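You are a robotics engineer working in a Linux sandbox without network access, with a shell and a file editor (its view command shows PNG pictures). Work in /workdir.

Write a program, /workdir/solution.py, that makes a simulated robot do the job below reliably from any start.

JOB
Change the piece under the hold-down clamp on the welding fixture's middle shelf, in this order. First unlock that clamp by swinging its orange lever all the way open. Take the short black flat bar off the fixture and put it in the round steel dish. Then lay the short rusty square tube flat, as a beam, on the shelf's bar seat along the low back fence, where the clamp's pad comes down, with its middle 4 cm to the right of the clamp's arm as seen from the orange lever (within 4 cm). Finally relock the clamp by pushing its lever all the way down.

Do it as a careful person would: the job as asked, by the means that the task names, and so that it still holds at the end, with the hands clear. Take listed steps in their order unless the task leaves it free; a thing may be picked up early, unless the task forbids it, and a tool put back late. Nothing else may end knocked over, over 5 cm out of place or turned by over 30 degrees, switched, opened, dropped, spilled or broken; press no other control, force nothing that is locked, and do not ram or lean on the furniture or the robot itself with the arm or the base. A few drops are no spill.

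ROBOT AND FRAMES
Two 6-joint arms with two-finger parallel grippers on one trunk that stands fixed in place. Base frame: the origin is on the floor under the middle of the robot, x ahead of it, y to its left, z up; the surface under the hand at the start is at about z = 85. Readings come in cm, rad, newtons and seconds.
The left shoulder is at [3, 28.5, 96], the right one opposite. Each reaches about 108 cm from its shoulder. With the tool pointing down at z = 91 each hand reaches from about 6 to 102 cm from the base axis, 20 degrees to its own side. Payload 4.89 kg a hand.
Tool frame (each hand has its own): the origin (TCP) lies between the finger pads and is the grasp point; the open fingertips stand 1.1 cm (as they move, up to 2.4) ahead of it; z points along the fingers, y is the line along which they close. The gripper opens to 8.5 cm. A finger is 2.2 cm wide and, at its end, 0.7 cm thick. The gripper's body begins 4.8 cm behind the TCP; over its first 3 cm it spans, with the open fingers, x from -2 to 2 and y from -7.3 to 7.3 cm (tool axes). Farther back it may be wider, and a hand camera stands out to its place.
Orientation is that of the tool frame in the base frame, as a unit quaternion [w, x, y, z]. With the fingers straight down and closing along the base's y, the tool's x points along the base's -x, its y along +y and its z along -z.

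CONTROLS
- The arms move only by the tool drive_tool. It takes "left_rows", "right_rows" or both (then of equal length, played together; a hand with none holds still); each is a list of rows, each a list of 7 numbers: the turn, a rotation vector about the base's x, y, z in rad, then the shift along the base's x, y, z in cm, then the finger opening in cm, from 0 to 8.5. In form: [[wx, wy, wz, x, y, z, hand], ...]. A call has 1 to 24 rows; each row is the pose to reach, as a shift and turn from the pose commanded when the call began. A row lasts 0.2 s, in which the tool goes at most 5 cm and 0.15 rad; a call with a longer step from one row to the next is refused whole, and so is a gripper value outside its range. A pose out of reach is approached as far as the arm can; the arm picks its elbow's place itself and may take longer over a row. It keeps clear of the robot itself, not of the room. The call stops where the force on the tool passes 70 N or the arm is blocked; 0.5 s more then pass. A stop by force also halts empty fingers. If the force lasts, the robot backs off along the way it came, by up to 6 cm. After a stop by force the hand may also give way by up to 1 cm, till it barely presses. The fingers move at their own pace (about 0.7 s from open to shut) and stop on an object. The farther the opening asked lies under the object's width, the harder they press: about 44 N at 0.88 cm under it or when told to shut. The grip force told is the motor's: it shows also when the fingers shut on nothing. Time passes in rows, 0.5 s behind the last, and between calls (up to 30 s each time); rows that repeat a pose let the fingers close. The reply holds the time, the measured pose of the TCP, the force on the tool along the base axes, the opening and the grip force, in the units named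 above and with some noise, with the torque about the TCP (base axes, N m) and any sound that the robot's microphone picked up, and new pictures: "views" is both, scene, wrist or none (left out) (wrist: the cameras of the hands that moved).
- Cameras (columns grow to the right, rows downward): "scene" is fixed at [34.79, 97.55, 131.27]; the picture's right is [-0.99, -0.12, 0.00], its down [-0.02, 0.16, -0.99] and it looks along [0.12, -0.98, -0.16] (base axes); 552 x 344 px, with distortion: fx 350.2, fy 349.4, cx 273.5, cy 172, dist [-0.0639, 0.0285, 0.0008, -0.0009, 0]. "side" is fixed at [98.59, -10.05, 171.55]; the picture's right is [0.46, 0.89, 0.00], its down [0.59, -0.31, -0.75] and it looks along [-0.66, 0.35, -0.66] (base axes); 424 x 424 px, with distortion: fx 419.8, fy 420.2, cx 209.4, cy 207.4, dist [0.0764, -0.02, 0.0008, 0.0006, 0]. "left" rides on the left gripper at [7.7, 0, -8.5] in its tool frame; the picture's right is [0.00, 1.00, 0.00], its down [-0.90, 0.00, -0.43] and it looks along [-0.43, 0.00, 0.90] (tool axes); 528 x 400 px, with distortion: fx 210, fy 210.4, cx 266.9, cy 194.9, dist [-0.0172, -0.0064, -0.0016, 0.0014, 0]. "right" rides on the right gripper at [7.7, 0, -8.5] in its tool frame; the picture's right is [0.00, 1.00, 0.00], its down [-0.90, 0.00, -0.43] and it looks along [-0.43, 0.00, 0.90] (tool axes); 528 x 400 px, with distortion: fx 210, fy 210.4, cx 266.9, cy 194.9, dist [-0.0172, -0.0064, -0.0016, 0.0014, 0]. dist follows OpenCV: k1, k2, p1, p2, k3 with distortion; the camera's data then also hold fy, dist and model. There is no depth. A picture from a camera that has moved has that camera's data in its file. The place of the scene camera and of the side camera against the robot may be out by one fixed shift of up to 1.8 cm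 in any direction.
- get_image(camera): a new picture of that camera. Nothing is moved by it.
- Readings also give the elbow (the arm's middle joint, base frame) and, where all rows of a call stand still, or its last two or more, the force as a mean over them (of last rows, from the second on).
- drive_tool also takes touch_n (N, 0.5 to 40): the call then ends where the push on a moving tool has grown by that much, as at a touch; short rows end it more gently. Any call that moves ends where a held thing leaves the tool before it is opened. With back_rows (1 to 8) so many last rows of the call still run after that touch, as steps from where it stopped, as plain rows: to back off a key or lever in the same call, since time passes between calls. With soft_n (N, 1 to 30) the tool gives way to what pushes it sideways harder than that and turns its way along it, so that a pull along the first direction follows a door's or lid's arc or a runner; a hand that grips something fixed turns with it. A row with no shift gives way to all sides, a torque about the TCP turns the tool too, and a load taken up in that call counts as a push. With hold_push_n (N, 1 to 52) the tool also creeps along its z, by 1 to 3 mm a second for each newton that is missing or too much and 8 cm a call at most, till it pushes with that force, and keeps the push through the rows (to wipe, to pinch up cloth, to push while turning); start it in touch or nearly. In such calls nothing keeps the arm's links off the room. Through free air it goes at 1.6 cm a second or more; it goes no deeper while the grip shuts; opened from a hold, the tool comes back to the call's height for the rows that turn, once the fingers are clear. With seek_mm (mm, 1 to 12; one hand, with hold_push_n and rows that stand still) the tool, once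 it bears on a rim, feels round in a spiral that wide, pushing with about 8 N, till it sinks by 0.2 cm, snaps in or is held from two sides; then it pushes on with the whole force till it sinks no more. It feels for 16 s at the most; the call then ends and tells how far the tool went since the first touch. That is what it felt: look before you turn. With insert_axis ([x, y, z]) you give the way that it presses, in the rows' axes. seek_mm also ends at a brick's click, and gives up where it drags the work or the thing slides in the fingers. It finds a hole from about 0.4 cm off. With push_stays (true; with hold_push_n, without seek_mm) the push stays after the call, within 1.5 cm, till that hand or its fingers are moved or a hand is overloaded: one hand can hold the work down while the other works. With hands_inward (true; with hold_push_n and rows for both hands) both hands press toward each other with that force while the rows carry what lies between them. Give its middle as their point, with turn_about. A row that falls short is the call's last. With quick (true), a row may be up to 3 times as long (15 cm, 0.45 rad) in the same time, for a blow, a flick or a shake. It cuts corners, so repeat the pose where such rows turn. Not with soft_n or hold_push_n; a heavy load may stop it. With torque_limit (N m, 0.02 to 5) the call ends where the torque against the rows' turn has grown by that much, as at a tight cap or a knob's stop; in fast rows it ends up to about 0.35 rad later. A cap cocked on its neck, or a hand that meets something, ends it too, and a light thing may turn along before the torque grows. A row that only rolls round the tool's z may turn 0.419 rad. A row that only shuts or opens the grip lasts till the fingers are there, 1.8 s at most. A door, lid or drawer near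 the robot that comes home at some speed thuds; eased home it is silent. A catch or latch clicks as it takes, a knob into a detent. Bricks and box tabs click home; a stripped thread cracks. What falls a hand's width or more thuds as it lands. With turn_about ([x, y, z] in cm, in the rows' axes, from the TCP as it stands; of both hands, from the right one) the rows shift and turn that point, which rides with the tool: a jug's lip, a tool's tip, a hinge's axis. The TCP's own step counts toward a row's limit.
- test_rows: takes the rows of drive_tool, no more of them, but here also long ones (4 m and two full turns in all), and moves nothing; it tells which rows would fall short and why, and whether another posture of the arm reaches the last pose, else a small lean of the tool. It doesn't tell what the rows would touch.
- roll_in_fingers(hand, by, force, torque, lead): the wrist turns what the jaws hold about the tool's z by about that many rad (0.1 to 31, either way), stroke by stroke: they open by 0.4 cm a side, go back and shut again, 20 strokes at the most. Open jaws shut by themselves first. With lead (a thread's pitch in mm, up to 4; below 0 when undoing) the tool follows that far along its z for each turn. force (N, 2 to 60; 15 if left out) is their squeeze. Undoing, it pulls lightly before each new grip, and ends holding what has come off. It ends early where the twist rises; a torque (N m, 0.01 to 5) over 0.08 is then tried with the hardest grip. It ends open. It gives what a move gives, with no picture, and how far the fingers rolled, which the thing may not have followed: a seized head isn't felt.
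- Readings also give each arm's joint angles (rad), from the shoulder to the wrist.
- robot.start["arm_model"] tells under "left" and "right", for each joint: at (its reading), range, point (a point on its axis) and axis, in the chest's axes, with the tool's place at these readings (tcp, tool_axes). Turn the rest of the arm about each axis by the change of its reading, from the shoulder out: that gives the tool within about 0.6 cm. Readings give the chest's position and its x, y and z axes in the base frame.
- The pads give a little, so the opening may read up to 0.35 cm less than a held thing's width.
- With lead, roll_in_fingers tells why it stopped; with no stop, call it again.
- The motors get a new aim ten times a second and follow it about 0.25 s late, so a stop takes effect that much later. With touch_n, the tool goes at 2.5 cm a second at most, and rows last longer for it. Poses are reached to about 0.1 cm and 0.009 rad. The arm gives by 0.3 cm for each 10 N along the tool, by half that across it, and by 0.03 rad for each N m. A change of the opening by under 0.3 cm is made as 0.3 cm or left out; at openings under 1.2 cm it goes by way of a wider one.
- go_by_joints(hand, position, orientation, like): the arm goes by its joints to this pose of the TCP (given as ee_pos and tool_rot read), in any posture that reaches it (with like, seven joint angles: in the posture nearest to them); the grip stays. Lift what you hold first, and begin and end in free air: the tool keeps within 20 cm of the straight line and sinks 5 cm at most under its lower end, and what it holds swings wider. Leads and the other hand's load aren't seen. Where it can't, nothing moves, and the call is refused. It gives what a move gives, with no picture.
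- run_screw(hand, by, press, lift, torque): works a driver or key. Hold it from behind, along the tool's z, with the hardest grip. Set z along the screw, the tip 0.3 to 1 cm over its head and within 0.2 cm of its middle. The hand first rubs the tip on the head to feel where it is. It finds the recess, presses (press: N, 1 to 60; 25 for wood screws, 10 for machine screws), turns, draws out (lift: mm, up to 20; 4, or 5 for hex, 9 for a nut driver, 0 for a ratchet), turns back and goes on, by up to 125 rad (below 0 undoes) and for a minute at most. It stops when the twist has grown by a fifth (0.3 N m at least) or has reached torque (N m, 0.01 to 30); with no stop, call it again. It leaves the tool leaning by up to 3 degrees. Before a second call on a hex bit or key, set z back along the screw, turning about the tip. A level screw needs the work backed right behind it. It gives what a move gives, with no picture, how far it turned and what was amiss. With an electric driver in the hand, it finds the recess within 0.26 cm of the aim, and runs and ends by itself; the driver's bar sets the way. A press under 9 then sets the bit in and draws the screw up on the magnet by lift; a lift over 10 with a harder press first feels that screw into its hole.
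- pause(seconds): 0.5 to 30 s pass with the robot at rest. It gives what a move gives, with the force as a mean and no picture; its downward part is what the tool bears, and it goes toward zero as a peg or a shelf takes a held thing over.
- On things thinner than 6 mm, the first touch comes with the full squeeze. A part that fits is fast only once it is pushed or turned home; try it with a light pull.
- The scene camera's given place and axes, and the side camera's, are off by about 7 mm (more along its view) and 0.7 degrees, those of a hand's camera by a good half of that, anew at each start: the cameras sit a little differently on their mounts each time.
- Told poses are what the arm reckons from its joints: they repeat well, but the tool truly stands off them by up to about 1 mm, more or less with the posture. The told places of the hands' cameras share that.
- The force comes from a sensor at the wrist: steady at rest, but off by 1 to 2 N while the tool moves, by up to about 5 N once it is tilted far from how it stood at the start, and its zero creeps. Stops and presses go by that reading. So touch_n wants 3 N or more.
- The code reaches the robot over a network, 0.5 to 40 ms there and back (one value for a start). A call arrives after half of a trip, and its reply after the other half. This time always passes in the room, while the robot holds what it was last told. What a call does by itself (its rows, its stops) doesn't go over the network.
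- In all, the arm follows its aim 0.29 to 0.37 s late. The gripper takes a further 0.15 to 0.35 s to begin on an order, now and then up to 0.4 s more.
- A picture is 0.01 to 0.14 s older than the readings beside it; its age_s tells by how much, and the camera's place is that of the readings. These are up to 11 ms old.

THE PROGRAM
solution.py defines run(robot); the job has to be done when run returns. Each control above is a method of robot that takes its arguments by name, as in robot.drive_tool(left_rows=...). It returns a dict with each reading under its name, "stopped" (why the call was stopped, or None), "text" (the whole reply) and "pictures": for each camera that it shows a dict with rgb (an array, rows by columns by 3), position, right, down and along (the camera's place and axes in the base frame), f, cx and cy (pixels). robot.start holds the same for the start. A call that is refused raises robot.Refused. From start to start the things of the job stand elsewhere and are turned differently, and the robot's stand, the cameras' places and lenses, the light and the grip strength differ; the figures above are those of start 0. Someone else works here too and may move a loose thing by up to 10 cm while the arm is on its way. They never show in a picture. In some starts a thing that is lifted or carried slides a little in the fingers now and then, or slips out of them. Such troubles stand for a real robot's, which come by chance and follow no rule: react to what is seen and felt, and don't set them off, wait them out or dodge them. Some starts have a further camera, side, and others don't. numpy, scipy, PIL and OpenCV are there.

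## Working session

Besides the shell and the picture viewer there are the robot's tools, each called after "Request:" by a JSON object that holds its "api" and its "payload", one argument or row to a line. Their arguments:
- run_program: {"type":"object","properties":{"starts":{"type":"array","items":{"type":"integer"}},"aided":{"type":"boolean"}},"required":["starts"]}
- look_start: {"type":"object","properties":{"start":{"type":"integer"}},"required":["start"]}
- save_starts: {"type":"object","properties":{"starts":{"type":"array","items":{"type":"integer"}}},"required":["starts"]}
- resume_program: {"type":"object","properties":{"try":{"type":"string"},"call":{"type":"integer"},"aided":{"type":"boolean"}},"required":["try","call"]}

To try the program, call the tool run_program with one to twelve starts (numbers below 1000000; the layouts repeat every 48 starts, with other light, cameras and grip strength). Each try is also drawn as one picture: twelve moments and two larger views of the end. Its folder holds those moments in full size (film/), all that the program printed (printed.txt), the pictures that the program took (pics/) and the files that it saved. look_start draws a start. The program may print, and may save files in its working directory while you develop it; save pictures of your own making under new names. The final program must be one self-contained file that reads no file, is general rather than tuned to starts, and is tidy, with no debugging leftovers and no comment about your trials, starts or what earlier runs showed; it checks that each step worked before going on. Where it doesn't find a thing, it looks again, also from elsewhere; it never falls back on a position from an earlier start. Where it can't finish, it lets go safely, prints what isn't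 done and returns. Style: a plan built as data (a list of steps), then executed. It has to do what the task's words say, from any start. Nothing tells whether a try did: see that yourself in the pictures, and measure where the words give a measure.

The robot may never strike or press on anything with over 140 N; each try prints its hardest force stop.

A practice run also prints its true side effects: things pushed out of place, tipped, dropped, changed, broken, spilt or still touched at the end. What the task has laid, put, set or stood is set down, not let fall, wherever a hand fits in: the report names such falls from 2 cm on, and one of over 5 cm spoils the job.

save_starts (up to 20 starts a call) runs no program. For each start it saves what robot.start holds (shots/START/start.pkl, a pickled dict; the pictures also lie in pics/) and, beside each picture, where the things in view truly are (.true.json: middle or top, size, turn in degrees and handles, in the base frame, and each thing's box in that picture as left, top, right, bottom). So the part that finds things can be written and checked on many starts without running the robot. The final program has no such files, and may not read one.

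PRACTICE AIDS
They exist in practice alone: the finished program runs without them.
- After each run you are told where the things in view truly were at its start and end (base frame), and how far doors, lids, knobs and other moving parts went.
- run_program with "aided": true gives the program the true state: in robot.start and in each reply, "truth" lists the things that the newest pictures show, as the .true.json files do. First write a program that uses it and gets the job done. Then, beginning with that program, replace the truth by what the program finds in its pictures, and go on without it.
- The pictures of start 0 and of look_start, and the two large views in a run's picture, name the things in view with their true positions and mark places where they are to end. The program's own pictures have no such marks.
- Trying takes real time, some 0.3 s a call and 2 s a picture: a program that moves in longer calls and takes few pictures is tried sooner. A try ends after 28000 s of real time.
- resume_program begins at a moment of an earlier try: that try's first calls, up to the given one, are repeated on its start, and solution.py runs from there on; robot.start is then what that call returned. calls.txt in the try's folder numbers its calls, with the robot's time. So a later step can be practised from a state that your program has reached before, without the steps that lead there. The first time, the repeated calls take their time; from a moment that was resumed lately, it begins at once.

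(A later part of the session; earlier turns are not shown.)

```bash
cd /workdir && ls dev dev/parts && wc -l dev/parts/* && cat dev/build.py && cat dev/parts/a_head.py dev/parts/b_arm.py
```

```text
dev:
base.py
boxes.py
build.py
cam.py
cases.pkl
data.py
drop.sh
ed.py
kin.py
lg.sh
lv.py
m1.png
m2.png
m3.png
mock.py
mont.py
parts
parts_v1
s0_left.png
s0_right.png
s0_scene.png
s0_side.png
show.py
summ.py
t1.py
t10.py
t11.py
t12.py
t13.py
t14.py
t15.py
t16.py
t17.py
t18.py
t19.py
t2.py
t20.py
t21.py
t22.py
t23.py
t24.py
t3.py
t4.py
t5.py
t6.py
t7.py
t8.py
t9.py
t_kin.py
t_plan.py
var.py

dev/parts:
a_head.py
b_arm.py
c_view.py
c_vision.py
d_moves.py
e_eyes.py
f_job.py
z_check.py
z_drop.py
z_log.py
z_oracle.py
z_x.py
  128 dev/parts/a_head.py
  385 dev/parts/b_arm.py
   90 dev/parts/c_view.py
  390 dev/parts/c_vision.py
  250 dev/parts/d_moves.py
  143 dev/parts/e_eyes.py
  307 dev/parts/f_job.py
   33 dev/parts/z_check.py
   18 dev/parts/z_drop.py
   68 dev/parts/z_log.py
   37 dev/parts/z_oracle.py
   18 dev/parts/z_x.py
 1867 total
import sys
mode=sys.argv[1]
P=['a_head','b_arm','c_view']+(['c_vision'] if mode!='oracle' else [])+['d_moves','e_eyes','f_job']
if mode!='final': P+=['z_log']
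if mode=='oracle': P+=['z_oracle']
if mode=='check': P+=['z_check']
P+=sys.argv[2:]
s=''.join(open(f'/workdir/dev/parts/{p}.py').read() for p in P)
compile(s,'solution.py','exec'); open('/workdir/solution.py','w').write(s); print(len(s.splitlines()),'lines')
"""Change the piece under the hold-down clamp on the welding fixture's middle shelf.

The job is the list PLAN at the end of this file.  Lengths are in cm and angles in degrees,
joint angles excepted; a pose is a 4 x 4 matrix in the base frame.  The clamp's frame has its
origin on the lever's pivot, x along the clamp's arm, y to the left and z up.  A piece's frame
has its origin in the piece's middle and x along its length.
"""
import copy
import itertools
from collections import namedtuple
from contextlib import suppress

import cv2
import numpy as np
from scipy import ndimage
from scipy.optimize import least_squares
from scipy.spatial.distance import cdist
from scipy.spatial.transform import Rotation

# ------------------------------------------------------------------ the shapes of things

Piece = namedtuple("Piece", "name size pose")
BAR = Piece("flat bar", np.array([12.0, 3.2, 1.2]), None)
TUBE = Piece("square tube", np.array([12.0, 2.5, 2.5]), None)

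TABLE_Z = 85.0
HOLE_PITCH, HOLE_RADIUS = 5.0, 0.8
DISH_RIM, DISH_HEIGHT, DISH_FLOOR, DISH_FLOOR_Z = 7.4, 4.2, 6.4, 0.2
DISH_SEAT_Z = 2.0       # the bar is longer than the floor is wide and bears on the wall this high up

# In the clamp's frame.
TABLE_TOP, TABLE_FRONT, TABLE_RIGHT, TABLE_LEFT = -34.1, -30.0, -55.0, 45.0
PLATE_TOP, PLATE_FRONT = -32.9, 0.85
SHELF_TOP, SHELF_FRONT, SHELF_BACK, SHELF_RIGHT, SHELF_LEFT = -6.8, -5.55, 15.0, -8.15, 6.6
FENCE_FACE, FENCE_RIGHT, FENCE_LEFT, FENCE_TOP = 11.9, -4.7, 7.4, -1.75
HANDLE_MIDDLE, HANDLE_SIZE = np.array([-9.05, 0.0, -2.7]), np.array([6.6, 1.2, 2.0])
LEVER_SHUT, LEVER_OPEN = 0.0, 58.0
TUBE_OFFSET = -4.0

# Boxes as (x from, x to, y from, y to, z from, z to).
FIXTURE_BOXES = [
    (-200, 200, -200, 200, -60, TABLE_TOP),
    (PLATE_FRONT - 0.2, 19, -43.3, 47.3, TABLE_TOP, PLATE_TOP),
    *((x - 1.25, x + 1.25, y - 1.25, y + 1.25, PLATE_TOP, -30.1)                # pins in the base plate
      for x, y in ((2.7, -16.3), (12.7, -11.3), (2.7, 23.7), (12.7, 18.7))),
    (2.7, 15, -2.9, 9.2, PLATE_TOP, -31.1),                                   # flanges on it
    (7, 20, -42, -30, PLATE_TOP, -31), (6.5, 20, 38.5, 50, PLATE_TOP, -31),
    (SHELF_FRONT, SHELF_BACK, SHELF_RIGHT - 0.5, SHELF_LEFT, -7.8, SHELF_TOP),
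    (FENCE_FACE, 12.5, FENCE_RIGHT - 0.8, FENCE_LEFT, SHELF_TOP, FENCE_TOP),
    (-4.7, 3.3, -1.6, 1.6, SHELF_TOP, 1.0),                                 # the clamp's body
    (7, 12.5, -0.5, 5, TABLE_TOP, -7.8),                                    # the shelf's leg
    (-3.6, 23, -33, -20, -16, -14), (-3.9, 23, 20.5, 33.5, -16, -14),       # side shelves
    (8.5, 14, -29, -23.5, TABLE_TOP, -16), (8.5, 14, 25, 30.5, TABLE_TOP, -16),
    (9.5, 15, -40.5, -35, TABLE_TOP, 12), (9.5, 15, 40, 45.5, TABLE_TOP, 12),   # tall posts
    (7.5, 15, -50, -24, 11, 27), (7.5, 15, 26.5, 52, 11, 27),               # their heads
    (3.5, 8, -50, -24.5, 17, 22), (3, 8, 27, 52, 12.5, 22),                 # and clamps
    (-29, -15, -71, -57.5, TABLE_TOP, -27), (0, 45, -68, -53, TABLE_TOP, -28),  # spare stock
]
# What would pass for a piece's edge, or hide a piece, on the table and the base plate.
CLUTTER_BOXES = FIXTURE_BOXES[2:] + [(PLATE_FRONT - 0.3, PLATE_FRONT + 0.3, -43, 47, TABLE_TOP, PLATE_TOP)]
SHUT_CLAMP_BOXES = [(-12.4, -4, -0.7, 0.7, -3.8, -1.0), (1, 11.8, -1.2, 1.2, -4.5, 1.5)]
OPEN_CLAMP_BOXES = [(-10, -5.5, -0.7, 0.7, 4.5, 10), (-7.5, 0, -1.5, 1.5, -1, 5.5),
                    (-0.5, 4.5, -1.2, 1.2, -2, 9), (0, 7.5, -1.0, 1.0, 5, 9)]
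MAST_BOXES = [(-12, 3, -5, 5, 60, 150), (-12, 10, -10, 10, 138, 162)]       # in the base frame


class Trouble(Exception):
    """Something did not go as meant; the step it happened in may be tried again."""


class NoWay(Trouble):
    """No free way was found for an arm, and it has not moved."""


# ------------------------------------------------------------------ poses

def shift(x=0.0, y=0.0, z=0.0):
    pose = np.eye(4)
    pose[:3, 3] = x, y, z
    return pose


def turn(axis, degrees):
    pose = np.eye(4)
    pose[:3, :3] = Rotation.from_euler(axis, degrees, degrees=True).as_matrix()
    return pose


def apply(pose, points):
    """Points (n x 3) carried by one pose or by a stack of poses."""
    return np.asarray(points, float) @ np.swapaxes(pose[..., :3, :3], -1, -2) + pose[..., None, :3, 3]


def relative(frame, pose):
    return np.linalg.inv(frame) @ pose


def heading(pose):
    return np.degrees(np.arctan2(pose[1, 0], pose[0, 0]))


def gap(first, second):
    """Distance and angle between two poses, or between two stacks of them."""
    cosine = (np.sum(first[..., :3, :3] * second[..., :3, :3], axis=(-1, -2)) - 1) / 2
    return (np.linalg.norm(first[..., :3, 3] - second[..., :3, 3], axis=-1),
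            np.degrees(np.arccos(np.clip(cosine, -1, 1))))


def between(first, second, shares):
    """Poses on the straight way from one pose to another."""
    shares = np.asarray(shares, float)[:, None]
    spin = Rotation.from_matrix(second[:3, :3] @ first[:3, :3].T).as_rotvec()
    poses = np.tile(np.eye(4), (len(shares), 1, 1))
    poses[:, :3, :3] = Rotation.from_rotvec(shares * spin).as_matrix() @ first[:3, :3]
    poses[:, :3, 3] = first[:3, 3] + shares * (second[:3, 3] - first[:3, 3])
    return poses


def corners(piece):
    return apply(piece.pose, list(itertools.product(*zip(-piece.size / 2, piece.size / 2))))


def resting(piece, pose, floor):
    """The pose, raised or lowered until the piece's lowest corner is at the height floor."""
    return shift(z=floor - corners(piece._replace(pose=pose))[:, 2].min()) @ pose


DOWN = turn("y", 180)       # fingers down, the camera looking ahead along x


# ------------------------------------------------------------------ the arm

HOME = np.array([33.0, 48.0, 134.0])        # where the left hand waits; the right one opposite
FINGER_HALF_WIDTH = 1.1
STANCE_WEIGHTS = np.array([1, 1, 1, 20, 20, 10])    # the way in cm for a unit step of each part of a stance


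def finger_reach(opening):
    """How far the fingertips stand ahead of the TCP; they swing on links 5.7 cm long."""
    return np.sqrt(5.7 ** 2 - (opening / 2 - 0.55) ** 2) - 3.27


def hand_balls(opening, fingers=True):
    """Balls (x, y, z, radius in the tool frame) that cover the hand and its camera."""
    half, tip = opening / 2, finger_reach(opening)
    balls = [(0, 0, -10.5, 3.9), (0, 0, -13.5, 3.9), (0, 0, -6.5, 2.3), (8.3, 0, -9.6, 2.3),
             (5.3, 0, -11, 1.3), (-4.1, 0, -8.8, 1.3), (-4.1, 0, -10.6, 1.3)]
    for side in (-1, 1):
        balls += [(0, side * 2.6, -6.5, 2.0), (0, side * (4.2 + 0.3 * half), -6.3, 1.8)]
        if fingers:
            balls += [(0, side * (half + 1.5), tip - 5.0, 1.6)]
            balls += [(x, side * (half + 0.35), tip - z, 0.35)
                      for x in (-0.8, 0, 0.8) for z in (0.3, 1.1, 1.9, 2.7, 3.5)]
    return np.array(balls, float)


def piece_balls(piece):
    """Balls that cover a piece."""
    length, width, height = piece.size
    spots = [(x, y, 0) for x in np.linspace(-1, 1, 7) * (length - height) / 2
             for y in {(width - height) / 2, (height - width) / 2}]
    return np.column_stack([apply(piece.pose, spots), np.full(len(spots), 0.65 * height)])


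class Linkage:
    """One arm's kinematics, with the elbow up; the right arm is the left one's mirror image.

    A stance is the TCP's x, y and z with the wrist's pitch, bend and roll.  Between two stances
    the TCP goes straight and the wrist stays within its range.
    """

    SPARE_REACH, SPARE_TURN = 0.35, 0.1
    INNER_BALLS = 28        # the balls of the shoulder, the upper arm and the forearm come first

    def __init__(self, start, side):
        model = start["arm_model"][side]
        points, joints = np.array(model["point"]), [0, 1, 3, 4, 5, 6]
        across = np.array(model["axis"][1])

        def planar(first, second):
            return np.linalg.norm(np.cross(points[second] - points[first], across))

        self.sign = np.array([1.0, 1.0 if side == "left" else -1.0, 1.0])
        self.base = points[0] + start["chest position"]
        self.upper, self.fore = planar(1, 3), planar(3, 4)
        self.offset = abs((points[5] - points[0]) @ across)
        self.link = abs((points[6] - points[5]) @ model["axis"][5])
        self.tool = abs((model["tcp"] - points[5]) @ model["axis"][6])
        self.limits = np.array(model["range"])[joints]
        self.limits[4] = np.radians([14, 166])      # clear of the wrist's singular postures

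    def joints(self, poses, spare=1.0):
        """Joint angles for a stack of tool poses; NaN where they leave less than that much to spare."""
        x, z = poses[:, :3, 0] * self.sign, poses[:, :3, 2] * self.sign
        wrist = (poses[:, :3, 3] - self.base) * self.sign - self.tool * z
        with np.errstate(invalid="ignore"):
            out = np.sqrt(wrist[:, 0] ** 2 + wrist[:, 1] ** 2 - self.offset ** 2)
        swing = np.arctan2(wrist[:, 1], wrist[:, 0]) + np.arctan2(self.offset, out)
        cos, sin = np.cos(swing), np.sin(swing)
        pitch = np.arctan2(z[:, 0] * cos + z[:, 1] * sin, -z[:, 2])
        link = np.column_stack([cos * np.cos(pitch), sin * np.cos(pitch), np.sin(pitch)])
        out, up = out - self.link * np.cos(pitch), wrist[:, 2] - self.link * np.sin(pitch)
        span = np.hypot(out, up)
        elbow = np.arccos(np.clip((span ** 2 - self.upper ** 2 - self.fore ** 2)
                                  / (2 * self.upper * self.fore), -1, 1))
        shoulder = np.arctan2(out, up) - np.arctan2(self.fore * np.sin(elbow),
                                                    self.upper + self.fore * np.cos(elbow))
        angles = np.column_stack([
            -swing, shoulder, elbow, pitch + shoulder + elbow,
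            np.arccos(np.clip(z[:, 0] * sin - z[:, 1] * cos, -1, 1)),
            np.arctan2(np.sum(np.cross(link, x) * z, axis=1), -np.sum(link * x, axis=1))])
        left = np.minimum(angles - self.limits[:, 0], self.limits[:, 1] - angles).min(axis=1) / self.SPARE_TURN
        left = np.minimum(left, (self.upper + self.fore - span) / self.SPARE_REACH)
        angles[~(np.minimum(left, (out + self.link * np.cos(pitch)) / 12) > spare)] = np.nan
        return angles

    def stances(self, poses):
        angles = self.joints(poses, -np.inf)
        return np.column_stack([poses[:, :3, 3], angles[:, 3] - angles[:, 1] - angles[:, 2], angles[:, 4:]])

    def poses(self, stances):
        x, y, _ = ((stances[:, :3] - self.base) * self.sign).T
        aside = (self.offset + self.tool * np.cos(stances[:, 4])) / np.hypot(x, y)
        swing = np.arctan2(y, x) + np.arcsin(np.clip(aside, -1, 1))
        poses = self.posture(np.column_stack([-swing, 0 * x, 0 * x, stances[:, 3:]]))[0]
        poses[:, :3, 3] = stances[:, :3]
        return poses

    def posture(self, angles):
        """For a stack of joint angles: the tool poses, and balls that cover the links."""
        swing, shoulder, elbow, wrist_1, wrist_2, roll = (angles[:, [k]] for k in range(6))
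        up = np.array([0.0, 0.0, 1.0])
        out = np.hstack([np.cos(swing), -np.sin(swing), 0 * swing])
        inward = np.cross(out, up)
        pitch = wrist_1 - shoulder - elbow
        link = np.cos(pitch) * out + np.sin(pitch) * up
        z = np.sin(wrist_2) * (np.sin(pitch) * out - np.cos(pitch) * up) + np.cos(wrist_2) * inward
        x = -np.cos(roll) * link + np.sin(roll) * np.cross(z, link)
        knee = self.upper * (np.sin(shoulder) * out + np.cos(shoulder) * up)
        end = knee + self.fore * (np.sin(shoulder + elbow) * out + np.cos(shoulder + elbow) * up)
        cuff = end + self.offset * inward
        wrist = cuff + self.link * link
        rods = [(0 * out, 13.8 * inward, 6.2, 3), (13.8 * inward, knee + 13.8 * inward, 5.3, 8),
                (knee + 14.7 * inward, knee + 2.7 * inward, 5.7, 3),
                (knee + 0.7 * inward, end + 0.09 * (end - knee) + 0.7 * inward, 4.0, 14),
                (end - 1.3 * inward, cuff, 4.2, 6), (cuff - link, wrist + link, 4.2, 5),
                (wrist - 2 * z, wrist + 8 * z, 4.2, 5)]
        centres = np.stack([a + (b - a) * s for a, b, _, n in rods for s in np.linspace(0, 1, n)], axis=1)
        radii = np.concatenate([np.full(n, radius) for _, _, radius, n in rods])
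        poses = np.tile(np.eye(4), (len(angles), 1, 1))
        poses[:, :3, 0], poses[:, :3, 2] = x * self.sign, z * self.sign
        poses[:, :3, 1] = np.cross(poses[:, :3, 2], poses[:, :3, 0])
        poses[:, :3, 3] = self.base + (wrist + self.tool * z) * self.sign
        return poses, self.base + centres * self.sign, radii


class Arm:
    """Drives one arm and keeps its readings."""

    def __init__(self, robot, side):
        self.robot, self.side = robot, side
        self.linkage = Linkage(robot.start, side)
        self.mount = np.eye(4)      # correction of the camera's pose, found by calibration
        self.table_tone = np.array([4.5, 0.06])     # how bright and how red the table is to that camera
        self.load = None            # the piece held, with its pose in the tool frame
        self.home = shift(*HOME * self.linkage.sign) @ DOWN
        self.read(robot.start)
        self.aim, self.opening = self.pose, min(self.width, 8.5)

    def read(self, reply):
        w, x, y, z = reply[self.side + "_tool_rot"]
        self.pose = shift(*reply[self.side + "_ee_pos"])
        self.pose[:3, :3] = Rotation.from_quat([x, y, z, w]).as_matrix()
        self.force = np.array(reply.get(self.side + "_mean force", reply[self.side + "_ft_force"]), float)
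        self.width = reply[self.side + "_grip_width"]

    def play(self, poses, **options):
        """One call through the poses; tells why it was stopped, or None."""
        rows = [[*Rotation.from_matrix(pose[:3, :3] @ self.aim[:3, :3].T).as_rotvec().tolist(),
                 *(pose[:3, 3] - self.aim[:3, 3]).tolist(), float(self.opening)] for pose in poses]
        try:
            reply = self.robot.drive_tool(**{self.side + "_rows": rows}, **options)
        except self.robot.Refused as refusal:
            raise Trouble(f"a move was refused: {refusal}") from refusal
        self.read(reply)
        self.aim = self.pose if reply["stopped"] else poses[-1]
        return reply["stopped"]

    @staticmethod
    def effort(curve):
        """Shares of a curve of poses, and the way in cm up to each; a turn counts as way too."""
        shares = np.linspace(0, 1, 41)
        poses = curve(shares)
        distance, angle = gap(poses[:-1], poses[1:])
        return shares, np.concatenate([[0], np.cumsum(np.maximum(distance, angle / 1.9) + 1e-6)])

    def sweep(self, curve, pace):
        """Through free air along curve(shares), easing in and out, at most pace cm a row."""
        shares, way = self.effort(curve)
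        calls = int(way[-1] / pace // 15) + 1
        count = int(np.ceil(1.5 * way[-1] / pace / calls))
        time = np.arange(1, count + 1) / count
        for call in range(calls):
            poses = list(curve(np.interp((call + time * time * (3 - 2 * time)) / calls * way[-1], way, shares)))
            stopped = self.play(poses + poses[-1:])
            if stopped:
                raise Trouble(f"the {self.side} arm was held up: {stopped}")
        if gap(self.pose, self.aim)[0] > 0.25:
            self.play([self.aim] * 4)
        if gap(self.pose, self.aim)[0] > 1.0:
            self.aim = self.pose
            raise Trouble(f"the {self.side} arm fell short of its aim")

    def glide(self, target, pace=2.5):
        start = self.aim
        self.sweep(lambda shares: between(start, target, shares), pace)

    def feel_along(self, curve, newtons, pace):
        """Along a short curve in one call, unless something is touched; tells whether it was."""
        count = int(np.clip(np.ceil(self.effort(curve)[1][-1] / pace), 2, 22))
        poses = list(curve(np.arange(1, count + 1) / count))
        return bool(self.play(poses + poses[-1:] * 2, touch_n=newtons))

    def feel(self, target, newtons=6.0, pace=0.5):
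        start = self.aim
        return self.feel_along(lambda shares: between(start, target, shares), newtons, pace)

    def set_fingers(self, opening):
        widening, self.opening = opening > self.opening, opening
        self.play([self.aim])
        self.play([self.aim] * 3)
        if widening:        # on letting go the robot stays where it stands
            self.aim = self.pose

    def look(self):
        picture = self.robot.get_image(camera=self.side)["pictures"][self.side]
        return View(picture, self)


# ------------------------------------------------------------------ keeping clear

def box_distance(points, boxes):
    """From each point to the nearest of the boxes; negative inside one."""
    boxes = np.asarray(boxes, np.float32).reshape(-1, 3, 2)
    points = points.astype(np.float32)[..., None, :]
    outside = np.maximum(boxes[..., 0] - points, points - boxes[..., 1])
    distance = np.linalg.norm(np.maximum(outside, 0), axis=-1) + np.minimum(outside.max(axis=-1), 0)
    return distance.min(axis=-1)


def ball_distance(points, balls):
    """From each point to the nearest of the balls."""
    distances = cdist(points.reshape(-1, 3), balls[:, :3]) - balls[:, 3]
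    return distances.min(axis=1, initial=100.0).reshape(points.shape[:-1])


def grow_trees(ends, advance, lowest, rounds):
    """A way between two stances, from trees grown out of both until they meet; or None."""
    random = np.random.default_rng(0)
    trees = [[[end]] for end in ends]       # each tree is a list of the ways from its root

    def grow(tree, aim):
        way = tree[np.linalg.norm((np.array([way[-1] for way in tree]) - aim) * STANCE_WEIGHTS, axis=1).argmin()]
        end = advance(way[-1], aim)
        if not np.allclose(end, way[-1]):
            way = way + [end]
            tree.append(way)
        return way

    for count in range(rounds):
        side = count % 2
        aim = ends[0] + random.uniform(size=2).repeat(3) * (ends[1] - ends[0])
        aim += random.normal(size=6) * min(5 + count / 10, 14) / STANCE_WEIGHTS
        aim[0] = max(aim[0], lowest)
        first = grow(trees[side], aim if count else ends[1])
        second = grow(trees[1 - side], first[-1])
        if np.allclose(first[-1], second[-1]):
            return (first + second[-2::-1])[::-1 if side else 1]
    return None


def shorten(way, advance):
    """Leaves out the corners of a way that can be spared, and draws the others in."""
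    for share in (0.5, 0.5, 0.25):
        index = 1
        while index < len(way) - 1:
            before, corner, after = way[index - 1:index + 2]
            drawn_in = corner + share * ((before + after) / 2 - corner)
            if np.allclose(advance(before, after), after):
                del way[index]
                continue
            if np.allclose(advance(before, drawn_in), drawn_in) and np.allclose(advance(drawn_in, after), after):
                way[index] = drawn_in
            index += 1
    return way


class Room:
    """What stands around the arms, and ways between it.  One arm works while the other is home."""

    MARGIN = 3.0

    def __init__(self, arms):
        self.arms = arms
        self.clamp = None           # the clamp's frame
        self.lever = LEVER_SHUT     # the lever's angle; None while it is not known
        self.dish = None            # the pose of the dish's foot
        self.pieces = {}            # the pieces that lie somewhere, by name

    def local(self, pose):
        return relative(self.clamp, pose)

    def on_shelf(self, pose):
        return self.local(pose)[2, 3] > SHELF_TOP - 3

    def in_dish(self, pose):
        return self.dish is not None and gap(pose, self.dish @ shift(z=DISH_SEAT_Z))[0] < 2.8

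    def boxes(self):
        return (FIXTURE_BOXES + (SHUT_CLAMP_BOXES if self.lever != LEVER_OPEN else [])
                + (OPEN_CLAMP_BOXES if self.lever != LEVER_SHUT else []))

    def fixture_distance(self, points, boxes=None):
        return box_distance(apply(np.linalg.inv(self.clamp), points), boxes or self.boxes())

    def loose_balls(self, skip=None):
        balls = [piece_balls(piece) for piece in self.pieces.values() if piece.name != skip]
        if self.dish is not None:
            ring = np.linspace(0, 2 * np.pi, 40, endpoint=False)
            for radius, height in ((DISH_FLOOR + 0.6, 1.2), (DISH_FLOOR + 0.8, 2.4), (DISH_RIM, DISH_HEIGHT - 0.4)):
                spots = np.column_stack([np.cos(ring), np.sin(ring), 0 * ring]) * radius + [0, 0, height]
                balls.append(np.column_stack([apply(self.dish, spots), np.full(len(ring), 0.5)]))
        return np.vstack(balls + [np.empty((0, 4))])

    def waiting_balls(self, arm):
        """Balls round the other arm as it stands at home."""
        other = self.arms[arm is self.arms[0]]
        _, centres, radii = other.linkage.posture(other.linkage.joints(other.home[None]))
        hand = hand_balls(8.5)
        return np.column_stack([np.vstack([centres[0], apply(other.home, hand[:, :3])]),
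                                np.concatenate([radii, hand[:, 3]]) + 2])

    def clearance(self, arm, angles, opening=None, load=None, fingers=True, skip=None, boxes=None):
        """For each set of joint angles the least free space round the arm; -100 if out of reach."""
        result, valid = np.full(len(angles), -100.0), ~np.isnan(angles).any(axis=1)
        if not valid.any():
            return result
        poses, links, link_radii = arm.linkage.posture(angles[valid])
        carried = hand_balls(max(arm.width, arm.opening) if opening is None else opening, fingers)
        if load is not None:
            carried = np.vstack([carried, piece_balls(load)])
        hand, inner = apply(poses, carried[:, :3]), Linkage.INNER_BALLS
        own = np.linalg.norm(hand[:, :, None] - links[:, None, :inner], axis=-1) - link_radii[:inner]
        points, radii = np.hstack([links, hand])[:, 3:], np.concatenate([link_radii, carried[:, 3]])[3:]
        free = np.minimum(box_distance(points, MAST_BOXES),
                          ball_distance(points, np.vstack([self.loose_balls(skip), self.waiting_balls(arm)])))
        if self.clamp is not None:
            free = np.minimum(free, self.fixture_distance(points, boxes))
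        result[valid] = np.minimum((free - radii).min(axis=1), (own.min(axis=2) - carried[:, 3]).min(axis=1) + 1.0)
        return result

    def free_at(self, arm, poses, **hand):
        return self.clearance(arm, arm.linkage.joints(np.asarray(poses)), **hand)

    def free_along(self, arm, poses, **hand):
        """The least clearance on straight ways through the tool poses."""
        way = [poses[0][None]] + [between(a, b, np.linspace(0, 1, int(gap(a, b)[0] / 2.0) + 2)[1:])
                                  for a, b in zip(poses, poses[1:])]
        angles = arm.linkage.joints(np.concatenate(way))
        if np.isnan(angles).any() or np.abs(np.diff(angles, axis=0)).max(initial=0) > 1.0:
            return -100.0
        return self.clearance(arm, angles, **hand).min()

    def route(self, arm, target):
        """The stances of a free way from where the arm is to the target, or None.

        A piece is carried no nearer to the table's edge than it is at either end of its way.
        """
        linkage, poses = arm.linkage, np.array([arm.aim, target])
        ends = linkage.stances(poses)
        at_ends = self.clearance(arm, linkage.joints(poses, -np.inf), load=arm.load)

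        def advance(first, last):
            """The last free stance on the straight way between two."""
            way = np.linspace(first, last, int(np.linalg.norm((last - first) * STANCE_WEIGHTS) / 2.5) + 2)[1:]
            away = np.linalg.norm((way[:, None] - ends) * STANCE_WEIGHTS, axis=-1)
            needed = np.minimum(margin, (at_ends - 0.3 + 0.1 * np.maximum(away - 3, 0)).min(axis=1))
            angles = linkage.joints(linkage.poses(way), spare=0.3)
            for begin in range(0, len(way), 10):
                free = self.clearance(arm, angles[begin:begin + 10], load=arm.load) > needed[begin:begin + 10]
                if not free.all():
                    return np.vstack([first, way])[begin + free.argmin()]
            return last

        if not at_ends[1] > 0:
            return None
        for margin, back, rounds in ((self.MARGIN, 0, 200), (self.MARGIN / 2, 0, 200), (self.MARGIN / 2, 15, 600)):
            way = grow_trees(ends, advance, ends[:, 0].min() - back if arm.load else 0, rounds)
            if way is not None:
                return shorten(way, advance)
        return None

    def travel(self, arm, target):
        """Moves the hand through free air to the target, once the other arm is home."""
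        other = self.arms[arm is self.arms[0]]
        arm.aim = arm.pose
        way = self.route(arm, target)
        if way is None:
            raise NoWay(f"there is no free way for the {arm.side} arm")
        if target is not arm.home and gap(other.pose, other.home)[0] > 2:
            self.travel(other, other.home)
        for a, b in zip(way, way[1:]):
            arm.sweep(lambda shares: arm.linkage.poses(a + shares[:, None] * (b - a)), 3.0 if arm.load else 4.0)
```

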